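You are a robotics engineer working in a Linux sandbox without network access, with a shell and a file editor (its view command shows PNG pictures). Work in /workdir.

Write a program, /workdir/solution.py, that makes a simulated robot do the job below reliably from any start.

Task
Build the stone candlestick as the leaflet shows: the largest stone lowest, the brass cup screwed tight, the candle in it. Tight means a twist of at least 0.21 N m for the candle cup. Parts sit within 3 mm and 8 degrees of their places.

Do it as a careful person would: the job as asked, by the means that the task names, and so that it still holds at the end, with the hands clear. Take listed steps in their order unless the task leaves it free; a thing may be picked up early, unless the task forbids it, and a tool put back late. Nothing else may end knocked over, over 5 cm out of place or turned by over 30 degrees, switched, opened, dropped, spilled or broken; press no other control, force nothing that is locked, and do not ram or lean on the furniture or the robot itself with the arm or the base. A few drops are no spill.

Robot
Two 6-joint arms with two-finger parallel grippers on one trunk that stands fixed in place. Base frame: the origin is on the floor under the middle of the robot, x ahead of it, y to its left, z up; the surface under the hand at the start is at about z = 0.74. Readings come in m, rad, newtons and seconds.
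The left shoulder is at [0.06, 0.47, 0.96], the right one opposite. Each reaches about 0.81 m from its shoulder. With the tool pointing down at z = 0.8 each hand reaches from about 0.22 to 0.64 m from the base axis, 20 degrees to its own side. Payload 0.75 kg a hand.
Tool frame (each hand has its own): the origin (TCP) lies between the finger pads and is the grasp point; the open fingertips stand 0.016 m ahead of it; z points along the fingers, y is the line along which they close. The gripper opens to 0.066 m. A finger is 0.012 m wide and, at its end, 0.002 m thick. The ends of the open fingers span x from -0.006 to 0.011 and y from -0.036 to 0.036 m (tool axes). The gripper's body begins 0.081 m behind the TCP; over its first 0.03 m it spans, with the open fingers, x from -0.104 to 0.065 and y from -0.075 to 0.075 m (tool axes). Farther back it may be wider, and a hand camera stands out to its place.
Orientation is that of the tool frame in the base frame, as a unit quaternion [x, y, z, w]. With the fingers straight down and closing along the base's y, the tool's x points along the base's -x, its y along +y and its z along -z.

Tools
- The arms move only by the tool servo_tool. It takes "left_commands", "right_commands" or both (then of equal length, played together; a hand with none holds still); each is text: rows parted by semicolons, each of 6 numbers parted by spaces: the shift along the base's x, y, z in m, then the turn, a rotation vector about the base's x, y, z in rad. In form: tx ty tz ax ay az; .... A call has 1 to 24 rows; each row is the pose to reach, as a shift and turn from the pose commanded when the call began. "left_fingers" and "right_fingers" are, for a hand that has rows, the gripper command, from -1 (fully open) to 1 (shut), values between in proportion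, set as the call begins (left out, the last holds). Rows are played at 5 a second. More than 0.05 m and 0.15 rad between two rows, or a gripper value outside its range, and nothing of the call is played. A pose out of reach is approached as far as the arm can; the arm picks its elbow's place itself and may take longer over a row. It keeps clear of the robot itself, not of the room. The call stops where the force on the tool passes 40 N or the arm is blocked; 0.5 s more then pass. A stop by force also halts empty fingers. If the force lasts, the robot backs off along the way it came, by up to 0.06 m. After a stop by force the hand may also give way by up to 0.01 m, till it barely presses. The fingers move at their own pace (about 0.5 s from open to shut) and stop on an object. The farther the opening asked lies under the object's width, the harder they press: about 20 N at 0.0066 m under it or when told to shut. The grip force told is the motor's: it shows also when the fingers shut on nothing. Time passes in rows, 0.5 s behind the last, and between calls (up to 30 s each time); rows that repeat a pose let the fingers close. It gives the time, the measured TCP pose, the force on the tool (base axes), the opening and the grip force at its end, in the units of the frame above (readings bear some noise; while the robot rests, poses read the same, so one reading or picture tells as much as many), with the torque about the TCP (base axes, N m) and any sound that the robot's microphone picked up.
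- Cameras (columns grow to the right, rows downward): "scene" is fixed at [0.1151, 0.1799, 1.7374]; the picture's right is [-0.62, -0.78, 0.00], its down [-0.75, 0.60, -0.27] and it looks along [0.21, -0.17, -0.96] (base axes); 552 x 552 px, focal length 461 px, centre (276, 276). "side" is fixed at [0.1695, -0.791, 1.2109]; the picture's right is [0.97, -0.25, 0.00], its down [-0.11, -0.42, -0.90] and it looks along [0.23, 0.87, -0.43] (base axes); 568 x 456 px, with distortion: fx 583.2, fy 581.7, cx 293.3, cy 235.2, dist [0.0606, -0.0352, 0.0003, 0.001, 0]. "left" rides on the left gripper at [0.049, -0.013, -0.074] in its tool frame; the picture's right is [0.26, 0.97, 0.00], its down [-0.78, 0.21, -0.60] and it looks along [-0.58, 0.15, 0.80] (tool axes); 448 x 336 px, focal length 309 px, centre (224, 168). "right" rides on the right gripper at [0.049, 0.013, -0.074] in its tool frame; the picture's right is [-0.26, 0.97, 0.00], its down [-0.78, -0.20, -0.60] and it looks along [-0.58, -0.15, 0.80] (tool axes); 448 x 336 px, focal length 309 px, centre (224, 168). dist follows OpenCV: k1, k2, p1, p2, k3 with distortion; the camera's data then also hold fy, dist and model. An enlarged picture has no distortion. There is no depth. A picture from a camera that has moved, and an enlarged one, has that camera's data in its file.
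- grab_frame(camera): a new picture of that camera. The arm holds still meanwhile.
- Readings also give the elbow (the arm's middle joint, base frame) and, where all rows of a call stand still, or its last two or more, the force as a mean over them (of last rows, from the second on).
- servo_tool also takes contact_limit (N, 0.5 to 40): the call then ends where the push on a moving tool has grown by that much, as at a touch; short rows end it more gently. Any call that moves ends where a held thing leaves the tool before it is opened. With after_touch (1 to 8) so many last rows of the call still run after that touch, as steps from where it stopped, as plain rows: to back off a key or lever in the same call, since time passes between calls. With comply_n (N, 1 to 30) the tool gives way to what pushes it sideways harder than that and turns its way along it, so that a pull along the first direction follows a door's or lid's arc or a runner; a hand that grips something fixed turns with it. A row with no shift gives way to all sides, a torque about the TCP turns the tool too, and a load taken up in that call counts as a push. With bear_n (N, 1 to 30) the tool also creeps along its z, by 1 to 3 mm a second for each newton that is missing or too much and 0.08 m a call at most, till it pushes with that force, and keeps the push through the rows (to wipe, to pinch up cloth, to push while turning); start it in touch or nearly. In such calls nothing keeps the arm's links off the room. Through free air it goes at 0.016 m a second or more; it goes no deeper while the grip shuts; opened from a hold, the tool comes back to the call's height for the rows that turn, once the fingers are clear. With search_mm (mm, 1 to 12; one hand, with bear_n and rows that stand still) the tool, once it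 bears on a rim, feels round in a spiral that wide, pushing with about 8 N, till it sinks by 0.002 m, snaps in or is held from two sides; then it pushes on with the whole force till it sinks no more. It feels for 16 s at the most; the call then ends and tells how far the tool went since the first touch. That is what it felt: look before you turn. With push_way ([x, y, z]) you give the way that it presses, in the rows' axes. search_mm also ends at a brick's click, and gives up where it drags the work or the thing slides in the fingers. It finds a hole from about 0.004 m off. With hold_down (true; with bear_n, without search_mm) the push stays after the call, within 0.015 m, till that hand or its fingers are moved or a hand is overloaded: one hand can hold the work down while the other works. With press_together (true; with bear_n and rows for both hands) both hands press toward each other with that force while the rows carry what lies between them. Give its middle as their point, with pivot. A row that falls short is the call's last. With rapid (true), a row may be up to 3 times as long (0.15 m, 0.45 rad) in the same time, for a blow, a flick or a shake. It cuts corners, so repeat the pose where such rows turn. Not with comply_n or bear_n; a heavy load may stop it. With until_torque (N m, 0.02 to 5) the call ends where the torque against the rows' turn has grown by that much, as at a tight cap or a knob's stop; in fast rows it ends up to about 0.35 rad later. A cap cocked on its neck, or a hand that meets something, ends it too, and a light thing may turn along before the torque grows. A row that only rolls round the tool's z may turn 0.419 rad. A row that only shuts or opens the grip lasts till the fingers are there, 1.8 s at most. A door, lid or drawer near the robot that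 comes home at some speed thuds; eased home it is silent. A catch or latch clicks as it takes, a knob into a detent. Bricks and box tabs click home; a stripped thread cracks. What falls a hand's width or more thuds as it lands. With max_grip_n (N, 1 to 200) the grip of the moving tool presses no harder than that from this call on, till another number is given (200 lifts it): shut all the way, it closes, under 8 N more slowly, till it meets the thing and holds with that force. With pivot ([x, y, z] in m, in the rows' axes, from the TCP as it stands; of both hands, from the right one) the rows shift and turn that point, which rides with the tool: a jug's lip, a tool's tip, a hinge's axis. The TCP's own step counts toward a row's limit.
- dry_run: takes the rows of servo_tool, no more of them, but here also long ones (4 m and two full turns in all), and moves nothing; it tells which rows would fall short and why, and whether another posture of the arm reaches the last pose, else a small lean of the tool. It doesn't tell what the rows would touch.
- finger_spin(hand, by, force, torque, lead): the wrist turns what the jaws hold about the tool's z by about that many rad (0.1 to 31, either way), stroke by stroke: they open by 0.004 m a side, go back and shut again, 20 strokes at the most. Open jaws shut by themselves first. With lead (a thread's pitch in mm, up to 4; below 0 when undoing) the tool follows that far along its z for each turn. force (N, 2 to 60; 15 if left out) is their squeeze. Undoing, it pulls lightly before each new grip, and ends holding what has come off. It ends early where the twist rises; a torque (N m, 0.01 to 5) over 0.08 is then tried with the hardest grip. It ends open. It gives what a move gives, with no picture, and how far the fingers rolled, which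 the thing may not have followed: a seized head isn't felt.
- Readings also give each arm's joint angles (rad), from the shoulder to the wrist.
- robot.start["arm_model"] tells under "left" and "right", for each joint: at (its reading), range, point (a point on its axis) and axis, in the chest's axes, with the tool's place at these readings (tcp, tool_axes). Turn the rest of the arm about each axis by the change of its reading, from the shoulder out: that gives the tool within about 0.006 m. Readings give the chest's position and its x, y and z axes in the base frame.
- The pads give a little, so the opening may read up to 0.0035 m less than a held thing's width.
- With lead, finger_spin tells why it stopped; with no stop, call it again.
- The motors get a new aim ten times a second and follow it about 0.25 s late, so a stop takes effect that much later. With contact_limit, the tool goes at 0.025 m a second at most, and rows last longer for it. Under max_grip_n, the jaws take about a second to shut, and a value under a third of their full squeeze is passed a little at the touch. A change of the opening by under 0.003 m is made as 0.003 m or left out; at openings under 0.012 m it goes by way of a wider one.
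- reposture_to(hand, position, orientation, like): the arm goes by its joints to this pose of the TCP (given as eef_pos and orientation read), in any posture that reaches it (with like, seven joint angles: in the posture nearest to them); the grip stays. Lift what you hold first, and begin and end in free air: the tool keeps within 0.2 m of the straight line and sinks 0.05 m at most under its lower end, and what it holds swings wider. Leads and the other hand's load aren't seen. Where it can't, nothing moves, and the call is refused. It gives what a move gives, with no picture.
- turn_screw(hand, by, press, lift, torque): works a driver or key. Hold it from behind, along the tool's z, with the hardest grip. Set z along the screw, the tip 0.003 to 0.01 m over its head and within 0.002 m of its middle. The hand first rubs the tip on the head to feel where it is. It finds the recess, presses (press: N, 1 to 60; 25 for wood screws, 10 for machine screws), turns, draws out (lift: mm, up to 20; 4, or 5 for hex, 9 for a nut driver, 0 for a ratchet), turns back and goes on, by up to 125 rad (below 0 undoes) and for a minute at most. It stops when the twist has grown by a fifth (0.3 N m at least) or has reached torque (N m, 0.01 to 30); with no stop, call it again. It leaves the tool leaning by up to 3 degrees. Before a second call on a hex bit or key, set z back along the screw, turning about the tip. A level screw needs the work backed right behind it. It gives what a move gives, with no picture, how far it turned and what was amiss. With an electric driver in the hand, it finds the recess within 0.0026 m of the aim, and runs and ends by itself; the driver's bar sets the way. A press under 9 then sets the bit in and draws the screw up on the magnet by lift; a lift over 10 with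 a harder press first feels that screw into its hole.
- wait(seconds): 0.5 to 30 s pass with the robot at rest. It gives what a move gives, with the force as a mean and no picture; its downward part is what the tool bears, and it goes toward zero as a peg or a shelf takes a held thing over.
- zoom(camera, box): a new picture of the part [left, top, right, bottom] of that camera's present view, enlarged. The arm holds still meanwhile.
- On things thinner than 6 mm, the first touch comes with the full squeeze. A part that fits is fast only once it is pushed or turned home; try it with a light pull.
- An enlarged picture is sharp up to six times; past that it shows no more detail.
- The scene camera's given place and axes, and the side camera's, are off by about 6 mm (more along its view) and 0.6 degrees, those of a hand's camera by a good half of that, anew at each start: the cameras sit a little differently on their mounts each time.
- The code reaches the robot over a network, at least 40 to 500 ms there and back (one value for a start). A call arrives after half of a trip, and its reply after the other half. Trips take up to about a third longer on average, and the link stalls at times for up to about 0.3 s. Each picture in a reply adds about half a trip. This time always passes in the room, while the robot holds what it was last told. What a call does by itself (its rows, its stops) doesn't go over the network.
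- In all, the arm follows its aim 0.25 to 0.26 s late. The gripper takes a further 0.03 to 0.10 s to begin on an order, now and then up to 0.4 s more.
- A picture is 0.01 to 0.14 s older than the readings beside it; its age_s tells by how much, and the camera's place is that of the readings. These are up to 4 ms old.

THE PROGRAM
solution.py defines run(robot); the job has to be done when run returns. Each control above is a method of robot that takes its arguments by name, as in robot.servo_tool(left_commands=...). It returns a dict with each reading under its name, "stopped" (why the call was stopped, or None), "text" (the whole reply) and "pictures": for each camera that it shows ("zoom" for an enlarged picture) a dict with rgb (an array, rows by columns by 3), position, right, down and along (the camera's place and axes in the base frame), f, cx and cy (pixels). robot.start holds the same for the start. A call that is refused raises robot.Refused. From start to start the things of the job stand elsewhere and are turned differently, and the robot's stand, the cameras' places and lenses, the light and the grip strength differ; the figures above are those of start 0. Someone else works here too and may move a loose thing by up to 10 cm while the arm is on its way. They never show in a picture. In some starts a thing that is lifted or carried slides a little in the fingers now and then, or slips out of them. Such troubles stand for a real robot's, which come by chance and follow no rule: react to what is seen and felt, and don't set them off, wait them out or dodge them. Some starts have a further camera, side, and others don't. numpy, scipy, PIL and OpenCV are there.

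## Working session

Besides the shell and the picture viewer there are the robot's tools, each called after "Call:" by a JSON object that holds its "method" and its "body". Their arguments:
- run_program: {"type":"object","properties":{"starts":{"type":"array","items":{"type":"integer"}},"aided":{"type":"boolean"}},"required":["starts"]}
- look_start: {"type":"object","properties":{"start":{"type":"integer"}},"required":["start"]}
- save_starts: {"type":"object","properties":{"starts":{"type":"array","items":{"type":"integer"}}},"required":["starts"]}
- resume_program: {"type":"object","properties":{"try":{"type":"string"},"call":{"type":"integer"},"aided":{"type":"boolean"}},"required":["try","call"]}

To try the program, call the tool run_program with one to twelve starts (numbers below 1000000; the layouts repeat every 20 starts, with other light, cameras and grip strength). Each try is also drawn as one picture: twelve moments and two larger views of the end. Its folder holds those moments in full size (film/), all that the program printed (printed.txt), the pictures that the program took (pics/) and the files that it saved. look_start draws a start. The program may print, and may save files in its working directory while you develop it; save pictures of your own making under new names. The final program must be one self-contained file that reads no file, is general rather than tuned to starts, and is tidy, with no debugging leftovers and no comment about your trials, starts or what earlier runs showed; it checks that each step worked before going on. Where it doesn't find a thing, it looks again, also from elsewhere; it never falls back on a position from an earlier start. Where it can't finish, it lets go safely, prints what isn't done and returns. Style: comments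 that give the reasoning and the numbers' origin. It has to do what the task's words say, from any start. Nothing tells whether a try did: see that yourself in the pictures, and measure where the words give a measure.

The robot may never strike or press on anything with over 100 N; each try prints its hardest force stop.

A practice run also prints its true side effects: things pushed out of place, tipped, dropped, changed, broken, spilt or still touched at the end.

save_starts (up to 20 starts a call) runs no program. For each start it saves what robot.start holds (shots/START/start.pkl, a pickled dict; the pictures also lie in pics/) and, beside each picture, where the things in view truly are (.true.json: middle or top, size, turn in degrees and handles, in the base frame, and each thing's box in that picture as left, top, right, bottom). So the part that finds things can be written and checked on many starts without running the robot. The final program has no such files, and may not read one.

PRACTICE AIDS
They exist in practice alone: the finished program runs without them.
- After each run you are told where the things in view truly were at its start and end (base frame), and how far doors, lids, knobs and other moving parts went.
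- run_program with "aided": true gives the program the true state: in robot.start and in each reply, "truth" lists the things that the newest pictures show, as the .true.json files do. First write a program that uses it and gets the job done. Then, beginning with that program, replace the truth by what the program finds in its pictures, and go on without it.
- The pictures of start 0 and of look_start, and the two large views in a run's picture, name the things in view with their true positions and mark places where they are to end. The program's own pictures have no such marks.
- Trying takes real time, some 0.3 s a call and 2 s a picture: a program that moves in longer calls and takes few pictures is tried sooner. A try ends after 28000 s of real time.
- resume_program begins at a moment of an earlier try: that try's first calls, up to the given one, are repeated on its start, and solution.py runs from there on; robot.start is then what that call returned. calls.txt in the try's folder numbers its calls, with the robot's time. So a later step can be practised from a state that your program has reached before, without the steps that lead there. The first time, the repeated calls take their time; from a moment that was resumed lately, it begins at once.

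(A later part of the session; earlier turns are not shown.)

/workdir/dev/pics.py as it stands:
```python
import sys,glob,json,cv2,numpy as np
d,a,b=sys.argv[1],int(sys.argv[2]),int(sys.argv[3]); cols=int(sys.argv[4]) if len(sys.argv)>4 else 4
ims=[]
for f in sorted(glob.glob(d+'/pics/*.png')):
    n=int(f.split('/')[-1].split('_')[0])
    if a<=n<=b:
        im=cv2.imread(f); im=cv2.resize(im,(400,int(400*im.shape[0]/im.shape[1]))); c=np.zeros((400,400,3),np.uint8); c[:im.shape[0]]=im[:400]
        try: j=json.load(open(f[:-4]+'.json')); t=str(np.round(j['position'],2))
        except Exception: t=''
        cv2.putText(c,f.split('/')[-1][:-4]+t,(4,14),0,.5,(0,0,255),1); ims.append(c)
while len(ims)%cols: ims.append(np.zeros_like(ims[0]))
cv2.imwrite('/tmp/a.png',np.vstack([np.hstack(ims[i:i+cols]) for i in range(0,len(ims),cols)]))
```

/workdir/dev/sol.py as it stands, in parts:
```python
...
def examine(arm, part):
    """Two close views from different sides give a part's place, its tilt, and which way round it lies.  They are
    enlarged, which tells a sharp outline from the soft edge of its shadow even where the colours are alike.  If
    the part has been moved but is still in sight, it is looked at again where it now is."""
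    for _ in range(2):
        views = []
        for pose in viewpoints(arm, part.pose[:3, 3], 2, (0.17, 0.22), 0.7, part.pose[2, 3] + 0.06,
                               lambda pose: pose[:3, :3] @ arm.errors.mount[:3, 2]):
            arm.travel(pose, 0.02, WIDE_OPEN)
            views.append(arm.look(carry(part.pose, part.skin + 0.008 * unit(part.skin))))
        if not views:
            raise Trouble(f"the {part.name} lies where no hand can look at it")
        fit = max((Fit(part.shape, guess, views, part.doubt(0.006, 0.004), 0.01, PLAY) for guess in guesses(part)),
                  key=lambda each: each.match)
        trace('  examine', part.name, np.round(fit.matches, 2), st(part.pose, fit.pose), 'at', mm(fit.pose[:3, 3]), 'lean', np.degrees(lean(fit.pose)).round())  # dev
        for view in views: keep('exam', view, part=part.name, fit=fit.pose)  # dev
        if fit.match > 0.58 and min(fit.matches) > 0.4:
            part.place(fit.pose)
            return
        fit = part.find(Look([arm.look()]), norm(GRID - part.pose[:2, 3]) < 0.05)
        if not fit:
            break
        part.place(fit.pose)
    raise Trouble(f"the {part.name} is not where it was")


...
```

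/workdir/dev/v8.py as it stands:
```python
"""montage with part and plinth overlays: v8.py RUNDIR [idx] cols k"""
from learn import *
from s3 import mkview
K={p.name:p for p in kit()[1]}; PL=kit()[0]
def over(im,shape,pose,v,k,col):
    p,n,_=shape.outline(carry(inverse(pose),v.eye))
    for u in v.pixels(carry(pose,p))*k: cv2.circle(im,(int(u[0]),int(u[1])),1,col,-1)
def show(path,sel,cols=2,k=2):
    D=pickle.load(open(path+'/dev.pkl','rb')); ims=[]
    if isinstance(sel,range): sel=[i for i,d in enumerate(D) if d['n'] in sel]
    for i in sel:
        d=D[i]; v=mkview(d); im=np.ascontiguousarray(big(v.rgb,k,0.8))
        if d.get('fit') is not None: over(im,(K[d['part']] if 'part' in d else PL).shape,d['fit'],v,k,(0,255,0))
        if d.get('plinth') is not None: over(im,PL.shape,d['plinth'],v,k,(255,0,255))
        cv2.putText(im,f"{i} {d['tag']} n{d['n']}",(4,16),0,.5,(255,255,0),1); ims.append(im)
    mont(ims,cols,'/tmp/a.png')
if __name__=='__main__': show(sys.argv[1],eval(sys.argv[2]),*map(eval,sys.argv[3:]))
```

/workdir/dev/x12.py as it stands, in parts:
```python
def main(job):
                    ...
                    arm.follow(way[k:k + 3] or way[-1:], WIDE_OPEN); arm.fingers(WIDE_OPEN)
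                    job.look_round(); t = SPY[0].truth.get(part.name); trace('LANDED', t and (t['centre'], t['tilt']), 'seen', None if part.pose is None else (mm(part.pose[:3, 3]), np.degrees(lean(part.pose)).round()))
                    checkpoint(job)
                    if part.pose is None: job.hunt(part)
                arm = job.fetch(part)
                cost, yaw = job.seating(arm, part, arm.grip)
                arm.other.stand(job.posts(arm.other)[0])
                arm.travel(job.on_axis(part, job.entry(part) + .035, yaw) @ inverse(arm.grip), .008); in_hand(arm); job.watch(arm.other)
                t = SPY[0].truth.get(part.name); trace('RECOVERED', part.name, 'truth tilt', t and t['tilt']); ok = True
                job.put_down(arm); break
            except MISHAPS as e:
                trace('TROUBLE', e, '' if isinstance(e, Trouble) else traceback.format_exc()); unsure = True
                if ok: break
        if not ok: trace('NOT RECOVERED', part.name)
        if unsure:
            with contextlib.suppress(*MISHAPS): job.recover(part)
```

Call:
{"method": "run_program", "body": {"starts": [120,121,122,123,124,125,127,129,131,133], "aided": true}}

```text
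start 120: the program ran to its end; ended at 1174 s after 554 calls; force stops 0; side effects: none; picture: runs/033_start120/film.png
truly, at the start (base frame, m): slate plinth middle [0.498, -0.064, 0.816], turned -120.0 degrees; drilled stone middle [0.33, -0.087, 0.752], turned -84.0 degrees; drilled stone middle [0.465, 0.346, 0.759], turned -20.0 degrees; drilled stone middle [0.533, 0.113, 0.756], turned 60.0 degrees; drilled stone middle [0.334, 0.308, 0.757], turned 22.0 degrees; drilled stone middle [0.465, 0.223, 0.757], turned 12.0 degrees; wooden collar middle [0.352, -0.284, 0.761], turned 94.0 degrees; drip dish middle [0.437, -0.284, 0.76], turned 94.0 degrees; candle middle [0.447, -0.368, 0.798], turned 94.0 degrees; candle cup middle [0.374, -0.338, 0.765], turned 157.0 degrees; stone board middle [0.415, 0.226, 0.744], turned -92.0 degrees; fittings board middle [0.4, -0.326, 0.752], turned -86.0 degrees; leaflet middle [0.721, -0.006, 0.873], turned -86.0 degrees
truly, at the end (base frame, m): slate plinth middle [0.378, -0.042, 0.816], turned -121.0 degrees; drilled stone middle [0.527, -0.379, 0.752], turned -123.0 degrees; drilled stone middle [0.465, 0.346, 0.759], turned -20.0 degrees; drilled stone middle [0.533, 0.113, 0.756], turned 60.0 degrees; drilled stone middle [0.334, 0.308, 0.757], turned 22.0 degrees; drilled stone middle [0.465, 0.223, 0.757], turned 12.0 degrees; wooden collar middle [0.542, -0.238, 0.745], turned 59.0 degrees; drip dish middle [0.393, -0.266, 0.766], turned 50.0 degrees; candle middle [0.493, -0.175, 0.79], turned 115.0 degrees; candle cup middle [0.378, -0.254, 0.762], turned -94.0 degrees; fittings board middle [0.396, -0.326, 0.752], turned -88.0 degrees; stone board middle [0.415, 0.226, 0.744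], turned -92.0 degrees; leaflet middle [0.721, -0.006, 0.873], turned -86.0 degrees; yellow t-shirt middle [0.701, -0.584, 0.775], its own corners (two of the hem, then the upper outer ends) [[0.706, -0.504, 0.742], [0.724, -0.581, 0.742], [0.601, -0.602, 0.741], [0.773, -0.524, 0.743]], the middle of its top edge [0.648, -0.677, 0.742], 18% lying open; towel middle [0.652, 0.491, 0.761], its own corners [[0.757, 0.514, 0.758], [0.757, 0.43, 0.749], [0.608, 0.519, 0.742], [0.56, 0.624, 0.743]], 26% lying open
done 554 1402

start 121: the program ran to its end; ended at 1127 s after 592 calls; force stops 0; side effects: none; picture: runs/033_start121/film.png
truly, at the start (base frame, m): slate plinth middle [0.55, 0.09, 0.816], turned -79.0 degrees; drilled stone middle [0.39, -0.004, 0.752], turned 131.0 degrees; drilled stone middle [0.5, 0.432, 0.759], turned 2.0 degrees; drilled stone middle [0.354, 0.101, 0.75], turned -111.0 degrees; drilled stone middle [0.43, 0.525, 0.749], turned 2.0 degrees; drilled stone middle [0.487, 0.351, 0.757], turned -136.0 degrees; wooden collar middle [0.412, -0.144, 0.761], turned 95.0 degrees; drip dish middle [0.497, -0.142, 0.76], turned 95.0 degrees; candle middle [0.51, -0.226, 0.798], turned 95.0 degrees; candle cup middle [0.421, -0.234, 0.765], turned 95.0 degrees; stone board middle [0.463, 0.34, 0.744], turned -81.0 degrees; fittings board middle [0.461, -0.185, 0.752], turned -85.0 degrees; towel middle [0.702, 0.641, 0.761], its own corners [[0.807, 0.664, 0.758], [0.807, 0.58, 0.749], [0.658, 0.669, 0.742], [0.61, 0.774, 0.743]], 26% lying open
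truly, at the end (base frame, m): slate plinth middle [0.378, -0.028, 0.816], turned -70.0 degrees; drilled stone middle [0.481, 0.245, 0.76], turned -162.0 degrees; drilled stone middle [0.5, 0.432, 0.759], turned 2.0 degrees; drilled stone middle [0.365, 0.162, 0.75], turned -91.0 degrees; drilled stone middle [0.43, 0.525, 0.749], turned 2.0 degrees; drilled stone middle [0.487, 0.351, 0.757], turned -136.0 degrees; wooden collar middle [0.442, -0.182, 0.753], turned 61.0 degrees; drip dish middle [0.495, -0.272, 0.752], turned 3.0 degrees; candle middle [0.486, -0.07, 0.75], turned -70.0 degrees; candle cup middle [0.461, -0.302, 0.755], turned 2.0 degrees; fittings board middle [0.471, -0.186, 0.752], turned -88.0 degrees; stone board middle [0.463, 0.339, 0.744], turned -81.0 degrees; yellow t-shirt middle [0.751, -0.434, 0.775], its own corners (two of the hem, then the upper outer ends) [[0.756, -0.354, 0.742], [0.774, -0.431, 0.742], [0.651, -0.452, 0.741], [0.823, -0.374, 0.743]], the middle of its top edge [0.698, -0.527, 0.742], 18% lying open
done 592 1346

start 122: the program ran to its end; ended at 998 s after 527 calls; force stops 0; side effects: none; picture: runs/033_start122/film.png
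truly, at the start (base frame, m): slate plinth middle [0.497, 0.041, 0.816], turned -98.0 degrees; drilled stone middle [0.523, 0.215, 0.76], turned 178.0 degrees; drilled stone middle [0.416, 0.4, 0.759], turned 6.0 degrees; drilled stone middle [0.299, 0.01, 0.75], turned -170.0 degrees; drilled stone middle [0.286, 0.347, 0.757], turned -69.0 degrees; drilled stone middle [0.36, 0.27, 0.757], turned 143.0 degrees; wooden collar middle [0.374, -0.17, 0.761], turned 86.0 degrees; drip dish middle [0.458, -0.18, 0.76], turned 86.0 degrees; candle middle [0.457, -0.265, 0.798], turned 86.0 degrees; candle cup middle [0.368, -0.259, 0.765], turned 86.0 degrees; stone board middle [0.386, 0.305, 0.744], turned -77.0 degrees; fittings board middle [0.415, -0.218, 0.752], turned -94.0 degrees
truly, at the end (base frame, m): slate plinth middle [0.382, -0.04, 0.816], turned -80.0 degrees; drilled stone middle [0.523, 0.215, 0.76], turned 178.0 degrees; drilled stone middle [0.416, 0.4, 0.759], turned 6.0 degrees; drilled stone middle [0.53, -0.345, 0.75], turned -118.0 degrees; drilled stone middle [0.286, 0.347, 0.757], turned -69.0 degrees; drilled stone middle [0.36, 0.27, 0.757], turned 143.0 degrees; wooden collar middle [0.338, -0.215, 0.753], turned 178.0 degrees; drip dish middle [0.451, -0.186, 0.76], turned 36.0 degrees; candle middle [0.473, -0.231, 0.798], turned -178.0 degrees; candle cup middle [0.405, -0.238, 0.765], turned 143.0 degrees; fittings board middle [0.409, -0.221, 0.752], turned -94.0 degrees; stone board middle [0.386, 0.305, 0.744], turned -77.0 degrees
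done 527 1173

start 123: the program ran to its end; ended at 1276 s after 595 calls; force stops 0; side effects: none; picture: runs/033_start123/film.png
truly, at the start (base frame, m): slate plinth middle [0.476, -0.011, 0.816], turned 1.0 degrees; drilled stone middle [0.477, 0.128, 0.76], turned 108.0 degrees; drilled stone middle [0.363, 0.384, 0.757], turned 95.0 degrees; drilled stone middle [0.534, 0.228, 0.758], turned 14.0 degrees; drilled stone middle [0.333, 0.039, 0.749], turned 50.0 degrees; drilled stone middle [0.455, 0.259, 0.757], turned -16.0 degrees; wooden collar middle [0.38, -0.222, 0.761], turned 88.0 degrees; drip dish middle [0.465, -0.231, 0.76], turned 88.0 degrees; candle middle [0.466, -0.316, 0.798], turned 88.0 degrees; candle cup middle [0.37, -0.273, 0.765], turned -114.0 degrees; fittings board middle [0.423, -0.269, 0.752], turned -92.0 degrees; stone board middle [0.443, 0.249, 0.744], turned -88.0 degrees
truly, at the end (base frame, m): slate plinth middle [0.37, -0.049, 0.816], turned 8.0 degrees; drilled stone middle [0.477, 0.128, 0.76], turned 108.0 degrees; drilled stone middle [0.363, 0.384, 0.757], turned 95.0 degrees; drilled stone middle [0.534, 0.228, 0.758], turned 14.0 degrees; drilled stone middle [0.562, -0.316, 0.749], turned -73.0 degrees; drilled stone middle [0.455, 0.259, 0.757], turned -16.0 degrees; wooden collar middle [0.348, -0.276, 0.753], turned -100.0 degrees; drip dish middle [0.467, -0.224, 0.762], turned 43.0 degrees; candle middle [0.534, -0.13, 0.79], turned 90.0 degrees; candle cup middle [0.401, -0.133, 0.755], turned 128.0 degrees; fittings board middle [0.418, -0.272, 0.752], turned -93.0 degrees; stone board middle [0.443, 0.249, 0.744], turned -88.0 degrees; leaflet middle [0.753, -0.07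, 0.873], turned -92.0 degrees; yellow t-shirt middle [0.701, -0.534, 0.775], its own corners (two of the hem, then the upper outer ends) [[0.706, -0.454, 0.742], [0.724, -0.531, 0.742], [0.601, -0.552, 0.741], [0.773, -0.474, 0.743]], the middle of its top edge [0.648, -0.627, 0.742], 18% lying open; towel middle [0.652, 0.541, 0.761], its own corners [[0.757, 0.564, 0.758], [0.757, 0.48, 0.749], [0.608, 0.569, 0.742], [0.56, 0.674, 0.743]], 26% lying open
done 595 1467

start 124: the program ran to its end; ended at 744 s after 421 calls; force stops 0; side effects: none; picture: runs/033_start124/film.png
truly, at the start (base frame, m): slate plinth middle [0.465, -0.063, 0.816], turned -89.0 degrees; drilled stone middle [0.455, 0.1, 0.76], turned 43.0 degrees; drilled stone middle [0.42, 0.309, 0.759], turned 12.0 degrees; drilled stone middle [0.339, -0.177, 0.75], turned 163.0 degrees; drilled stone middle [0.32, 0.122, 0.757], turned -95.0 degrees; drilled stone middle [0.394, 0.178, 0.757], turned -10.0 degrees; wooden collar middle [0.364, -0.278, 0.761], turned 94.0 degrees; drip dish middle [0.449, -0.278, 0.76], turned 94.0 degrees; candle middle [0.459, -0.362, 0.798], turned 94.0 degrees; candle cup middle [0.37, -0.368, 0.765], turned 94.0 degrees; stone board middle [0.399, 0.212, 0.744], turned -71.0 degrees; fittings board middle [0.412, -0.32, 0.752], turned -86.0 degrees; leaflet middle [0.742, -0.097, 0.873], turned -86.0 degrees
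truly, at the end (base frame, m): slate plinth middle [0.382, -0.039, 0.816], turned -77.0 degrees; drilled stone middle [0.455, 0.1, 0.76], turned 43.0 degrees; drilled stone middle [0.42, 0.309, 0.759], turned 12.0 degrees; drilled stone middle [0.339, -0.177, 0.75], turned 163.0 degrees; drilled stone middle [0.32, 0.122, 0.757], turned -95.0 degrees; drilled stone middle [0.394, 0.178, 0.757], turned -10.0 degrees; wooden collar middle [0.534, -0.477, 0.745], turned -149.0 degrees; drip dish middle [0.467, -0.254, 0.757], turned -2.0 degrees; candle middle [0.528, -0.379, 0.79], turned 84.0 degrees; candle cup middle [0.501, -0.175, 0.757], turned 92.0 degrees; yellow t-shirt middle [0.701, -0.584, 0.775], its own corners (two of the hem, then the upper outer ends) [[0.706, -0.504, 0.742], [0.725, -0.581, 0.742], [0.602, -0.601, 0.741], [0.773, -0.524, 0.743]], the middle of its top edge [0.649, -0.677, 0.742], 18% lying open; fittings board middle [0.407, -0.321, 0.752], turned -87.0 degrees; stone board middle [0.399, 0.212, 0.744], turned -71.0 degrees; towel middle [0.651, 0.491, 0.761], its own corners [[0.757, 0.515, 0.758], [0.757, 0.43, 0.749], [0.607, 0.519, 0.742], [0.56, 0.625, 0.743]], 26% lying open; leaflet middle [0.742, -0.097, 0.873], turned -86.0 degrees
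done 421 893

start 125: the program ran to its end; ended at 1270 s after 658 calls; force stops 0; side effects: none; picture: runs/033_start125/film.png
truly, at the start (base frame, m): slate plinth middle [0.456, -0.006, 0.816], turned -53.0 degrees; drilled stone middle [0.489, 0.214, 0.752], turned -103.0 degrees; drilled stone middle [0.317, 0.441, 0.759], turned 57.0 degrees; drilled stone middle [0.337, 0.22, 0.758], turned 161.0 degrees; drilled stone middle [0.284, 0.001, 0.749], turned 102.0 degrees; drilled stone middle [0.384, 0.289, 0.757], turned -121.0 degrees; wooden collar middle [0.323, -0.167, 0.761], turned 84.0 degrees; drip dish middle [0.407, -0.181, 0.76], turned 84.0 degrees; candle middle [0.404, -0.266, 0.798], turned 84.0 degrees; candle cup middle [0.36, -0.237, 0.765], turned -25.0 degrees; fittings board middle [0.363, -0.217, 0.752], turned -96.0 degrees; stone board middle [0.345, 0.325, 0.744], turned -99.0 degrees; leaflet middle [0.719, 0.085, 0.873], turned -84.0 degrees
truly, at the end (base frame, m): 
done 658 1471

start 127: the program ran to its end; ended at 798 s after 439 calls; force stops 0; side effects: none; picture: runs/033_start127/film.png
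truly, at the start (base frame, m): slate plinth middle [0.571, 0.064, 0.816], turned -156.0 degrees; drilled stone middle [0.51, 0.229, 0.758], turned -179.0 degrees; drilled stone middle [0.493, 0.51, 0.755], turned -9.0 degrees; drilled stone middle [0.346, 0.117, 0.75], turned -127.0 degrees; drilled stone middle [0.397, 0.349, 0.757], turned 82.0 degrees; drilled stone middle [0.467, 0.393, 0.757], turned -5.0 degrees; wooden collar middle [0.411, -0.121, 0.761], turned 87.0 degrees; drip dish middle [0.496, -0.13, 0.76], turned 87.0 degrees; candle middle [0.497, -0.215, 0.798], turned 87.0 degrees; candle cup middle [0.435, -0.174, 0.765], turned -93.0 degrees; fittings board middle [0.454, -0.168, 0.752], turned -93.0 degrees; stone board middle [0.46, 0.365, 0.744], turned -90.0 degrees
truly, at the end (base frame, m): slate plinth middle [0.377, 0.042, 0.816], turned -107.0 degrees; drilled stone middle [0.51, 0.229, 0.758], turned -179.0 degrees; drilled stone middle [0.493, 0.51, 0.755], turned -9.0 degrees; drilled stone middle [0.532, 0.359, 0.758], turned -58.0 degrees; drilled stone middle [0.397, 0.349, 0.757], turned 82.0 degrees; drilled stone middle [0.467, 0.393, 0.757], turned -5.0 degrees; wooden collar middle [0.413, -0.135, 0.76], turned 73.0 degrees; drip dish middle [0.475, -0.13, 0.758], turned 56.0 degrees; candle middle [0.574, -0.287, 0.75], turned -101.0 degrees; candle cup middle [0.54, -0.391, 0.757], turned -99.0 degrees; fittings board middle [0.463, -0.172, 0.752], turned -91.0 degrees; stone board middle [0.46, 0.365, 0.744], turned -90.0 degrees; leaflet middle [0.808, 0.04, 0.873], turned -92.0 degrees; yellow t-shirt middle [0.751, -0.434, 0.775], its own corners (two of the hem, then the upper outer ends) [[0.756, -0.354, 0.742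], [0.774, -0.431, 0.742], [0.651, -0.452, 0.741], [0.823, -0.374, 0.743]], the middle of its top edge [0.698, -0.527, 0.742], 18% lying open
done 439 1010

start 129: the program ran to its end; ended at 1160 s after 552 calls; force stops 0; side effects: none; picture: runs/033_start129/film.png
truly, at the start (base frame, m): slate plinth middle [0.498, 0.006, 0.816], turned 33.0 degrees; drilled stone middle [0.321, 0.068, 0.752], turned 133.0 degrees; drilled stone middle [0.468, 0.409, 0.759], turned -16.0 degrees; drilled stone middle [0.297, -0.049, 0.75], turned -116.0 degrees; drilled stone middle [0.432, 0.176, 0.752], turned -70.0 degrees; drilled stone middle [0.419, 0.332, 0.757], turned -120.0 degrees; wooden collar middle [0.373, -0.165, 0.761], turned 92.0 degrees; drip dish middle [0.459, -0.167, 0.76], turned 92.0 degrees; candle middle [0.467, -0.251, 0.798], turned 92.0 degrees; candle cup middle [0.377, -0.255, 0.765], turned 92.0 degrees; fittings board middle [0.42, -0.208, 0.752], turned -88.0 degrees; stone board middle [0.404, 0.333, 0.744], turned -99.0 degrees
truly, at the end (base frame, m): slate plinth middle [0.359, -0.026, 0.816], turned 40.0 degrees; drilled stone middle [0.32, 0.164, 0.752], turned 84.0 degrees; drilled stone middle [0.468, 0.409, 0.759], turned -16.0 degrees; drilled stone middle [0.518, -0.323, 0.75], turned -73.0 degrees; drilled stone middle [0.432, 0.176, 0.752], turned -70.0 degrees; drilled stone middle [0.419, 0.332, 0.757], turned -120.0 degrees; wooden collar middle [0.481, -0.14, 0.753], turned 61.0 degrees; drip dish middle [0.44, -0.176, 0.76], turned 22.0 degrees; candle middle [0.399, -0.283, 0.798], turned -10.0 degrees; candle cup middle [0.539, -0.248, 0.757], turned -30.0 degrees; fittings board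 middle [0.42, -0.215, 0.752], turned -84.0 degrees; stone board middle [0.404, 0.333, 0.744], turned -99.0 degrees; leaflet middle [0.766, 0.044, 0.873], turned -102.0 degrees; yellow t-shirt middle [0.701, -0.484, 0.775], its own corners (two of the hem, then the upper outer ends) [[0.706, -0.404, 0.742], [0.724, -0.481, 0.742], [0.601, -0.502, 0.741], [0.773, -0.424, 0.743]], the middle of its top edge [0.648, -0.577, 0.742], 18% lying open
done 552 1344

start 131: the program ran to its end; ended at 915 s after 521 calls; force stops 0; side effects: none; picture: runs/033_start131/film.png
truly, at the start (base frame, m): slate plinth middle [0.372, -0.114, 0.816], turned -12.0 degrees; drilled stone middle [0.498, 0.045, 0.753], turned -169.0 degrees; drilled stone middle [0.369, 0.359, 0.751], turned -96.0 degrees; drilled stone middle [0.351, 0.058, 0.758], turned -15.0 degrees; drilled stone middle [0.493, 0.231, 0.749], turned 112.0 degrees; drilled stone middle [0.395, 0.157, 0.757], turned -94.0 degrees; wooden collar middle [0.317, -0.281, 0.761], turned 91.0 degrees; drip dish middle [0.402, -0.285, 0.76], turned 91.0 degrees; candle middle [0.408, -0.37, 0.798], turned 91.0 degrees; candle cup middle [0.363, -0.344, 0.765], turned -99.0 degrees; stone board middle [0.355, 0.173, 0.744], turned -78.0 degrees; fittings board middle [0.362, -0.325, 0.752], turned -89.0 degrees
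truly, at the end (base frame, m): slate plinth middle [0.361, -0.07, 0.816], turned -16.0 degrees; drilled stone middle [0.498, 0.045, 0.753], turned -169.0 degrees; drilled stone middle [0.369, 0.359, 0.751], turned -96.0 degrees; drilled stone middle [0.351, 0.058, 0.758], turned -15.0 degrees; drilled stone middle [0.493, 0.231, 0.749], turned 112.0 degrees; drilled stone middle [0.395, 0.157, 0.757], turned -94.0 degrees; wooden collar middle [0.537, -0.438, 0.745], turned 17.0 degrees; drip dish middle [0.465, -0.293, 0.749], turned -48.0 degrees; candle middle [0.488, -0.197, 0.79], turned 108.0 degrees; candle cup middle [0.52, -0.331, 0.757], turned -115.0 degrees; yellow t-shirt middle [0.651, -0.584, 0.775], its own corners (two of the hem, then the upper outer ends) [[0.656, -0.504, 0.742], [0.674, -0.581, 0.742], [0.551, -0.602, 0.741], [0.723, -0.524, 0.743]], the middle of its top edge [0.598, -0.677, 0.742], 18% lying open; fittings board middle [0.359, -0.329, 0.752], turned -90.0 degrees; stone board middle [0.355, 0.173, 0.744], turned -78.0 degrees; towel middle [0.602, 0.491, 0.761], its own corners [[0.707, 0.514, 0.758], [0.707, 0.43, 0.749], [0.558, 0.519, 0.742], [0.51, 0.624, 0.743]], 26% lying open; leaflet middle [0.718, -0.036, 0.873], turned -83.0 degrees
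done 521 1110

start 133: the program ran to its end; ended at 768 s after 429 calls; force stops 0; side effects: none; picture: runs/033_start133/film.png
truly, at the start (base frame, m): slate plinth middle [0.513, -0.047, 0.816], turned 48.0 degrees; drilled stone middle [0.558, 0.249, 0.759], turned -3.0 degrees; drilled stone middle [0.449, 0.366, 0.759], turned -112.0 degrees; drilled stone middle [0.344, 0.258, 0.758], turned -160.0 degrees; drilled stone middle [0.362, 0.116, 0.753], turned -135.0 degrees; drilled stone middle [0.47, 0.274, 0.757], turned -77.0 degrees; wooden collar middle [0.401, -0.226, 0.761], turned 100.0 degrees; drip dish middle [0.486, -0.216, 0.76], turned 100.0 degrees; candle middle [0.506, -0.298, 0.798], turned 100.0 degrees; candle cup middle [0.417, -0.315, 0.765], turned 100.0 degrees; stone board middle [0.439, 0.258, 0.744], turned -92.0 degrees; fittings board middle [0.454, -0.262, 0.752], turned -80.0 degrees
truly, at the end (base frame, m): slate plinth middle [0.367, -0.053, 0.816], turned 64.0 degrees; drilled stone middle [0.558, 0.249, 0.759], turned -3.0 degrees; drilled stone middle [0.449, 0.366, 0.759], turned -112.0 degrees; drilled stone middle [0.344, 0.258, 0.758], turned -160.0 degrees; drilled stone middle [0.362, 0.116, 0.753], turned -135.0 degrees; drilled stone middle [0.47, 0.274, 0.757], turned -77.0 degrees; wooden collar middle [0.53, -0.314, 0.76], turned 47.0 degrees; drip dish middle [0.468, -0.204, 0.76], turned 35.0 degrees; candle middle [0.56, -0.316, 0.79], turned -162.0 degrees; candle cup middle [0.542, -0.416, 0.757], turned 26.0 degrees; fittings board middle [0.454, -0.262, 0.752], turned -81.0 degrees; stone board middle [0.439, 0.258, 0.744], turned -92.0 degrees; yellow t-shirt middle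 [0.751, -0.534, 0.775], its own corners (two of the hem, then the upper outer ends) [[0.756, -0.454, 0.742], [0.774, -0.531, 0.742], [0.651, -0.552, 0.741], [0.823, -0.474, 0.743]], the middle of its top edge [0.698, -0.627, 0.742], 18% lying open; leaflet middle [0.801, -0.043, 0.873], turned -107.0 degrees
done 429 951
```

```bash
cd /workdir; for s in 120 121 122 123 124 125 127 129 131 133; do echo "=== $s"; grep "LANDED\|RECOVERED\|TROUBLE\| rake" runs/033_start$s/trace.txt | sed 's/seen (array(\[.*\]), np.float64(\(.*\)))/seen \1/; s/TROUBLE //; s/truth tilt//; s/is not where it was/NWIW/; s/gap.*//; s/LANDED (\[\(.*\)\],/L \1 t/' | cut -c1-70 | tr '\n' '|'; echo; done
```

```text
=== 120
177 L 0.443, -0.12, 0.79 t 0) seen 180.0|207 RECOVERED candle  0|246 L 0.378, -0.255, 0.762 t 91) seen None|266 the cup NWIW |295 the cup NWIW |324 the cup NWIW |353 the cup NWIW |382 the cup NWIW |382 NOT RECOVERED cup|404 the drip dish NWIW |422 the drip dish NWIW |440 the drip dish NWIW |458 the drip dish NWIW |476 the drip dish NWIW |476 NOT RECOVERED drip dish|517 L 0.393, -0.191, 0.745 t 0) seen 0.0|546 RECOVERED collar  0|
=== 121
200 L 0.497, -0.056, 0.75 t 90) seen 90.0|210  rake candle 12.7 [-25. -37.4 7.4] |235  rake candle 11.9 [37.4 25. 8.3] |252 no hand can take the candle where it lies |274 no hand can take the candle where it lies |296 no hand can take the candle where it lies |318 no hand can take the candle where it lies |340 no hand can take the candle where it lies |340 NOT RECOVERED candle|387 L 0.466, -0.149, 0.762 t 66) seen 69.0|417 RECOVERED cup  4|456 L 0.417, -0.045, 0.772 t 0) seen 168.0|492 RECOVERED drip dish  0|498 the drip dish slipped out of the fingers |550 L 0.412, -0.061, 0.773 t 0) seen 0.0|582 RECOVERED collar  0|
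=== 122
54 the red stone slipped out of the fingers|227 L 0.498, -0.109, 0.75 t 90) seen 95.0|256 RECOVERED candle  1|297 L 0.397, -0.193, 0.765 t 0) seen 0.0|322 RECOVERED cup  1|370 L 0.448, -0.126, 0.75 t 13) seen 0.0|397 RECOVERED drip dish  1|443 L 0.388, -0.13, 0.751 t 146) seen 0.0|465 the collar NWIW |514 RECOVERED collar  179|
=== 123
204 L 0.446, -0.142, 0.79 t 0) seen 180.0|230 RECOVERED candle  1|271 L 0.401, -0.133, 0.755 t 90) seen 92.0|294 the cup NWIW |326 the cup NWIW |350 no hand can take the cup where it lies |382 the cup NWIW |418 the cup NWIW |418 NOT RECOVERED cup|466 L 0.451, -0.168, 0.749 t 10) seen 173.0|498 RECOVERED drip dish  1|544 L 0.294, -0.158, 0.753 t 90) seen 90.0|582 RECOVERED collar  2|
=== 124
139 L 0.455, -0.132, 0.79 t 0) seen 0.0|169 RECOVERED candle  0|214 L 0.433, -0.141, 0.757 t 0) seen 99.0|232 the cup NWIW |271 RECOVERED cup  0|310 L 0.417, -0.074, 0.772 t 0) seen 155.0|340 RECOVERED drip dish  1|382 L 0.416, -0.148, 0.745 t 180) seen 0.0|409 RECOVERED collar  180|
=== 125
171 L 0.448, -0.12, 0.75 t 91) seen 0.0|207 RECOVERED candle  3|253 L 0.441, -0.128, 0.754 t 91) seen 92.0|276 the cup slipped out of the fingers |309 the cup NWIW |338 the cup lies upside down |360 the cup lies upside down |382 the cup lies upside down |382 NOT RECOVERED cup|431 L 0.404, -0.108, 0.744 t 0) seen 0.0|454 the drip dish slipped out of the fingers |491 the drip dish slipped out of the fingers |535 the drip dish slipped out of the fingers |578 RECOVERED drip dish  1|620 L 0.325, -0.143, 0.753 t 180) seen 0.0|649 RECOVERED collar  179|
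=== 127
166 L 0.493, -0.221, 0.774 t 91) seen 0.0|210 RECOVERED candle  179|255 L 0.445, -0.099, 0.765 t 0) seen 0.0|282 RECOVERED cup  0|324 L 0.474, -0.059, 0.744 t 0) seen 167.0|352 RECOVERED drip dish  0|395 L 0.399, 0.019, 0.773 t 0) seen 0.0|429 RECOVERED collar  1|
=== 129
55 the grey stone slipped out of the fingers|261 L 0.582, -0.093, 0.75 t 90) seen 93.0|289 RECOVERED candle  3|335 L 0.414, -0.207, 0.763 t 90) seen 88.0|370 RECOVERED cup  1|442 L 0.479, -0.133, 0.752 t 0) seen 153.0|467 RECOVERED drip dish  1|512 L 0.378, -0.05, 0.773 t 0) seen 0.0|544 RECOVERED collar  0|
=== 131
76 the plinth was moved while the arm was gauged|206 L 0.418, -0.163, 0.79 t 0) seen 177.0|232 RECOVERED candle  1|271 L 0.402, -0.177, 0.757 t 0) seen 0.0|297 RECOVERED cup  0|340 L 0.465, -0.293, 0.749 t 170) seen 173.0|349 the drip dish lies upside down |370 the drip dish lies upside down |391 the drip dish lies upside down |415 the drip dish lies upside down |437 the drip dish NWIW |437 NOT RECOVERED drip dish|483 L 0.349, -0.227, 0.745 t 0) seen 0.0|512 RECOVERED collar  0|
=== 133
140 L 0.485, -0.089, 0.75 t 91) seen 98.0|171 RECOVERED candle  2|216 L 0.432, -0.171, 0.757 t 0) seen 0.0|226 the cup NWIW |265 RECOVERED cup  0|313 L 0.45, -0.141, 0.744 t 0) seen 0.0|342 RECOVERED drip dish  0|387 L 0.519, -0.113, 0.745 t 0) seen 0.0|418 RECOVERED collar  1|
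```

```bash
cd /workdir && awk '$1>=166 && $1<=210' runs/033_start127/trace.txt | cut -c1-170; echo; awk '$1>=246 && $1<=296' runs/033_start120/trace.txt | cut -c1-170;  awk '$1>=382 && $1<=404' runs/033_start120/trace.txt | cut -c1-170; echo; awk '$1>=271 && $1<=350' runs/033_start123/trace.txt | grep -v "watch\|truth" | cut -c1-170; python3 dev/v8.py runs/033_start127 "range(166,200)" 4 1
```

```text
166 survey [378.6 44.6] missing []
166 LANDED ([0.493, -0.221, 0.774], 91) seen (array([492.4, -214.2, 798. ]), np.float64(0.0))
175   examine candle [0.86 0.22] [5.9 -8.1 -17.8] mm [88.9 18.1 -15.1] deg at [498.4 -222.4 780.2] lean 90.0
182   examine candle [0.69 0.48] [0.5 -8.4 -2.2] mm [3.5 0.1 1.4] deg at [492.1 -201. 770.7] lean 89.0
182  take candle right cost 2.75 slant 57.0
185   near 0.73 [-1.4 -4.2 0.9] mm [-0.5 -0. -0.2] deg pad [-16.6 4.1 36.1]
186    land [-0.8 0.5 -0.8]
192   near 0.79 [1.3 -0. 0.4] mm [-0.4 -0. -0.2] deg pad [-1.2 -0.6 3.1]
194    land [-2.5 -0.1 -19.5] [0.5 -0.3 1.1]
200   near 0.79 [0. -1.4 0.3] mm [-0.2 -0. 0.1] deg pad [-0.6 0.8 3.2]
200   waist in tool [2.4 0.8 7.2]
204   in hand 0.74 [0.3 -0. -0.5] mm [0. -0.8 -0.1] deg gap 19.6
209   in hand 0.63 [1.5 0.2 -0.3] mm [0.1 0.5 -0.1] deg gap 19.6
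210   watch 0.92 [0. 1.1 -0.3] mm [0.2 -0.1 -0.1] deg
210 RECOVERED candle truth tilt 179
210  put down candle [502. -274. 790.] cost 1.1 4

246 survey [373.2 -41.8] missing ['cup']
246 LANDED ([0.378, -0.255, 0.762], 91) seen None
258   examine cup [0.41 0.41] [2. 0.5 -1.2] mm [1.9 13.4 8.6] deg at [361.9 -253.3 761.4] lean 88.0
265   examine cup [0.17 0.4 ] [6.1 -4.8 -8.8] mm [-2.4 -3.3 141.3] deg at [378.4 -246.9 773. ] lean 105.0
266 TROUBLE the cup is not where it was 
274 survey [373.2 -41.8] missing []
278   watch 0.95 [-0.8 -0.3 0.2] mm [0.1 0.3 0. ] deg
278   on rod cup 0.36 0.03 [0.3 0.1 5.2] mm [0.1 -0. 0. ] deg
278       truth [0. -213. 762.] tilt 91
287   examine cup [0.39 0.44] [-1.7 -3.4 -2.2] mm [0.3 0.1 1.4] deg at [360.1 -253.2 759.7] lean 88.0
294   examine cup [0.11 0.43] [-3.1 7.7 11.6] mm [2.2 1.2 -10.1] deg at [364.7 -230.5 800.9] lean 102.0
295 TROUBLE the cup is not where it was 
382 TROUBLE the cup is not where it was 
382 NOT RECOVERED cup
390 survey [373.2 -41.8] missing []
394   watch 0.96 [-1.3 0.1 0.6] mm [0.2 0.4 0.1] deg
394   on rod cup 0.37 0.03 [0.4 0.1 4. ] mm [0.1 0.1 0.2] deg
394       truth [0. -213. 762.] tilt 91
394 == drip dish
403   examine drip dish [0.33 0.28] [1.6 2.1 -0.3] mm [0.2 0.5 -8.1] deg at [388.2 -263.3 762.9] lean 155.0
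404 TROUBLE the drip dish is not where it was 

271 survey [376.9 -54.2] missing []
271 LANDED ([0.401, -0.133, 0.755], 90) seen (array([408.1, -137. , 754.5]), np.float64(92.0))
282   examine cup [0.51 0.53] [1.1 0.2 -0.4] mm [1.9 -2.5 -0.7] deg at [409.2 -136.8 754.2] lean 89.0
293   examine cup [0.5 0.52] [1.4 -1.6 -3.2] mm [2.5 -2.4 2.4] deg at [409.1 -137. 754.5] lean 89.0
294 TROUBLE the cup is not where it was 
303 survey [376.9 -54.3] missing []
307   on rod cup 0.23 0.01 [1.6 0.2 0.3] mm [-0. -0.1 -0. ] deg
318   examine cup [0.48 0.5 ] [0.7 -0.5 -0.6] mm [2.1 -2.5 -0.6] deg at [408.8 -137.5 754. ] lean 89.0
325   examine cup [0.52 0.53] [2.1 -1.7 -2.9] mm [-4. 4.6 -5.9] deg at [409. -137.2 754.3] lean 89.0
326 TROUBLE the cup is not where it was 
337 survey [376.9 -54.2] missing []
341   on rod cup 0.24 0.01 [1.7 0.2 -0.3] mm [0.1 -0.1 -0. ] deg
350   examine cup [0.62 0.55] [1. -0.8 -0.1] mm [2.2 -2.4 -1.3] deg at [409. -137.8 754.5] lean 89.0
350 TROUBLE no hand can take the cup where it lies 
```

View /tmp/a.png

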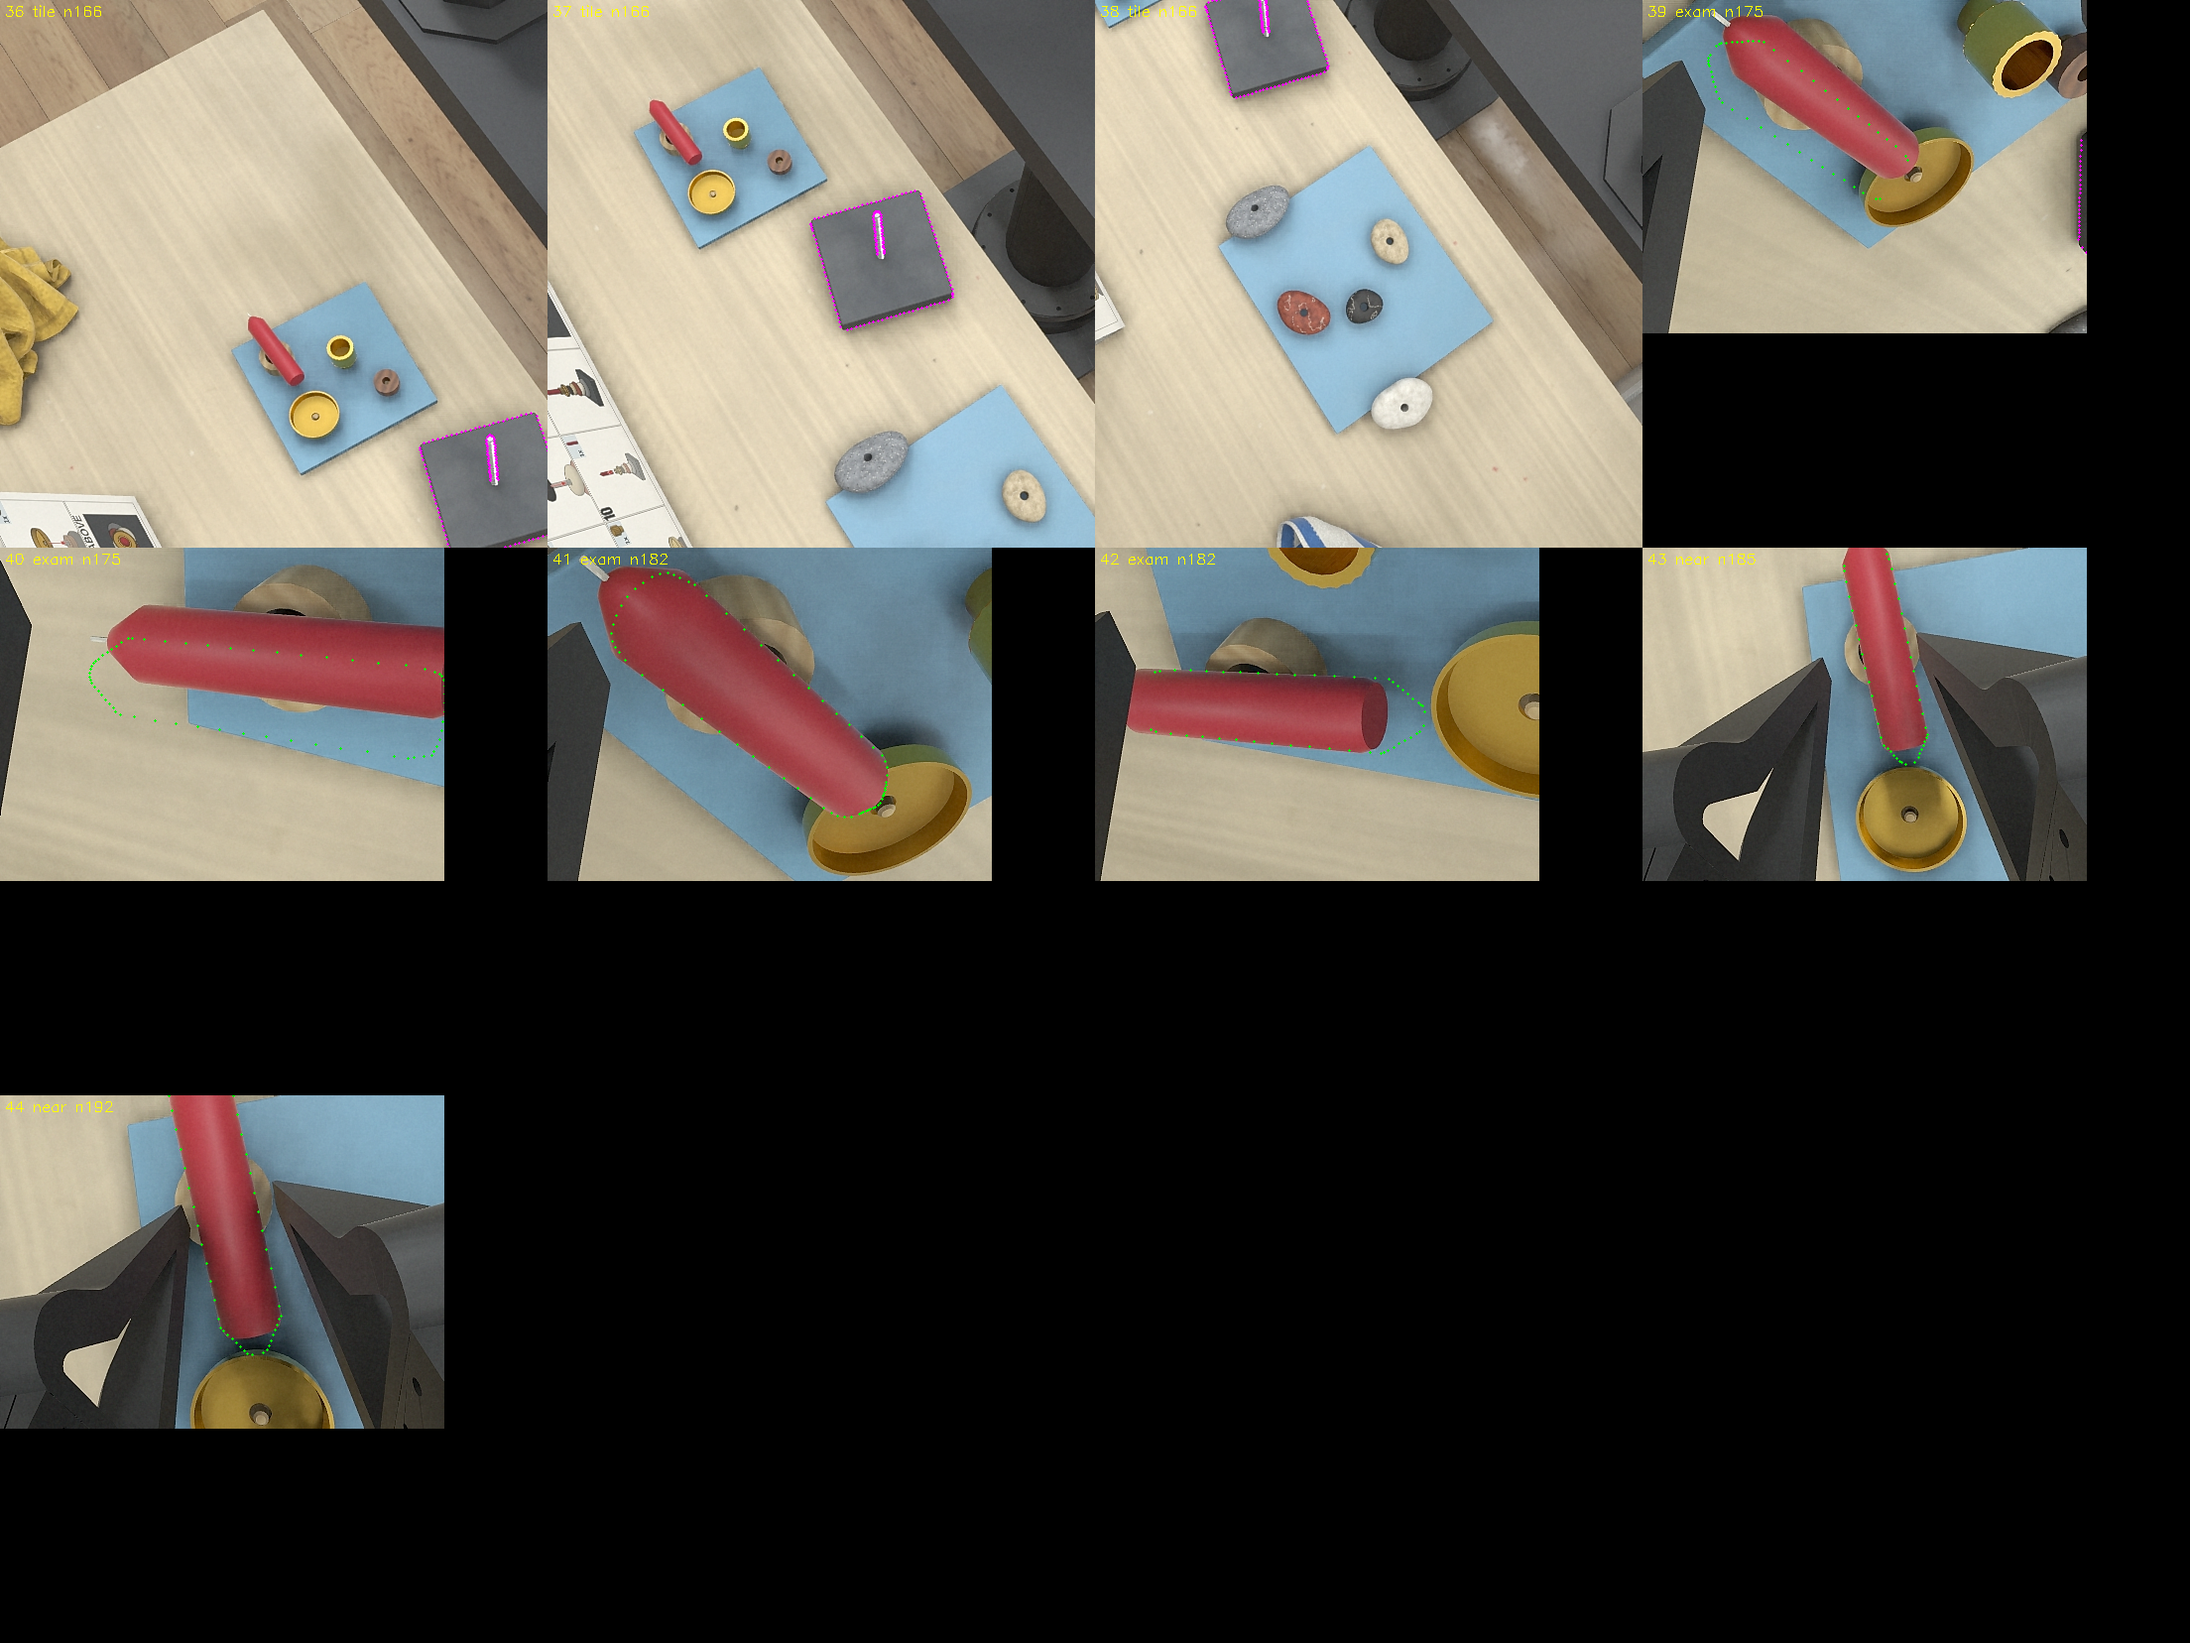

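```bash
cd /workdir && awk '$1>=431 && $1<=578' runs/033_start125/trace.txt | grep -v "watch\|truth\|on rod\|survey" | cut -c1-150;  awk '$1>=253 && $1<=276' runs/033_start125/trace.txt | grep -v "watch\|truth\|on rod\|survey" | cut -c1-150; awk '$1>=480 && $1<=500' runs/033_start121/trace.txt | grep -v "watch\|truth\|on rod\|survey" | cut -c1-150
```

```text
431 LANDED ([0.404, -0.108, 0.744], 0) seen (array([395.2, -94.5, 744.5]), np.float64(0.0))
441   examine drip dish [0.77 0.77] [1.3 -1.4 -0.6] mm [-0.1 0.4 -1.4] deg at [396.6 -96. 743.9] lean 0.0
441  take drip dish right cost 1.52 slant 9.0
446   near 0.85 [-0.3 0.4 0.5] mm [0.3 0.1 -0.1] deg pad [3.7 -1.7 21.3]
447    land [0.2 0.7 1.3]
449   near 0.78 [0.1 -0. -0.1] mm [-0.2 -0.3 0. ] deg pad [-0.3 0.1 0.5]
449   waist in tool [3.7 0.3 11.8]
453   in hand 0.78 [0.2 0.3 -0.9] mm [0.1 0.1 -0. ] deg gap 52.8
454   [stopped: stopped in row 6 (right hand): the held thing left the tool; the commanded pose is now the measured one]
454 TROUBLE the drip dish slipped out of the fingers 
479   examine drip dish [0.88 0.7 ] [1.1 -1.6 -0.6] mm [0.1 0.5 -1.6] deg at [388.7 -98.8 743.9] lean 0.0
479  take drip dish right cost 2.55 slant 9.0
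484   near 0.78 [-0.2 0.4 0.4] mm [0. -0.1 -0. ] deg pad [2.4 -2.5 15.2]
485    land [-0.1 -1. 0.6]
488   near 0.73 [-0. 0.2 -0.2] mm [-0. -0.1 -0. ] deg pad [1. 0.8 0.5]
488   waist in tool [5.7 0.8 17. ]
491   [stopped: stopped in row 6 (right hand): the held thing left the tool; the commanded pose is now the measured one]
491 TROUBLE the drip dish slipped out of the fingers 
518   examine drip dish [0.72 0.64] [3.4 -3.2 -4.8] mm [109.2 -141.8 16.2] deg at [381.7 -101. 744.4] lean 0.0
518  take drip dish right cost 12.38 slant 23.0
524   near 0.94 [-0.6 -0.1 0.3] mm [0.6 0.5 -0.1] deg pad [-4.3 3.9 10.7]
527    land [4.2 2.4 2.3] [-1.4 0.6 -0.4] [-0.4 -0.6 -1.2]
530   near 0.93 [0. 0.2 -0. ] mm [0.2 -0. -0.1] deg pad [0. 1.5 0.9]
530   waist in tool [-1.2 1.6 15.3]
534   in hand 0.92 [0.9 0.2 0.1] mm [0.3 0.2 0.1] deg gap 51.0
534  put down drip dish [420. -158. 752.5] cost 1.1 4
535   [stopped: stopped in row 5 (right hand): the held thing left the tool; the commanded pose is now the measured one]
535 TROUBLE the drip dish slipped out of the fingers 
558   examine drip dish [0.81 0.71] [1.1 -1.6 -1.1] mm [-0.1 0.3 -0. ] deg at [388.6 -98. 743.4] lean 0.0
558  take drip dish right cost 1.31 slant 0.0
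562   near 0.83 [0. 0.8 1.4] mm [-0. -0.3 0. ] deg pad [-0.2 -1.2 21.7]
563    land [-0.7 -0.6 -1.9]
566   near 0.79 [-0.2 -0.4 -0.5] mm [0.5 0.5 -0. ] deg pad [-0. 0.6 0.1]
566   waist in tool [3. 0.7 10.4]
570   in hand 0.83 [0. 0.1 -0.3] mm [-0.3 -0.5 0. ] deg gap 52.6
577   in hand 0.77 [-0.1 0. 0.3] mm [0.3 0.1 -0. ] deg gap 52.6
578  put down drip dish [418. -164. 752.5] cost 1.4 4
253 LANDED ([0.441, -0.128, 0.754], 91) seen (array([432.2, -114.4, 754.5]), np.float64(92.0))
264   examine cup [0.59 0.61] [0.2 -1.4 -0.1] mm [0.6 -0.9 0.8] deg at [432.4 -115.8 754.4] lean 91.0
264  take cup right cost 4.83 slant 74.0
267   near 0.66 [0.3 -0.5 0.4] mm [0.1 -0.1 -0.3] deg pad [-9. -0.9 33.8]
269    land [2. 1. 2.] [-0.9 -0.8 -0.7]
271   near 0.62 [-0.1 -0.2 -0.5] mm [0.2 -0.3 0.2] deg pad [-1.1 0.3 1. ]
271   waist in tool [0.5 0.3 9.3]
275   in hand 0.73 [-1.4 0.1 -0.8] mm [-0.3 -1.3 1.2] deg gap 27.7
276   [stopped: stopped in row 7 (right hand): the held thing left the tool; the commanded pose is now the measured one]
276 TROUBLE the cup slipped out of the fingers 
482   near 0.82 [-0.1 0. 0.2] mm [-0.1 -0. -0. ] deg pad [0.6 -0.1 -0.5]
482   waist in tool [4.5 -0.1 9.7]
486   in hand 0.8 [0.3 0.3 -0.1] mm [-0. 0.1 0. ] deg gap 51.7
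491   in hand 0.81 [-0.2 -0. 0.5] mm [-0.1 0.3 0. ] deg gap 51.7
492  put down drip dish [462. -234. 752.5] cost 1.5 4
496   in hand 0.82 [-0. -0. -0.] mm [-0. -0.8 0. ] deg gap 51.2
498   [stopped: stopped in row 14 (right hand): the held thing left the tool; the commanded pose is now the measured one]
498 TROUBLE the drip dish slipped out of the fingers 
```

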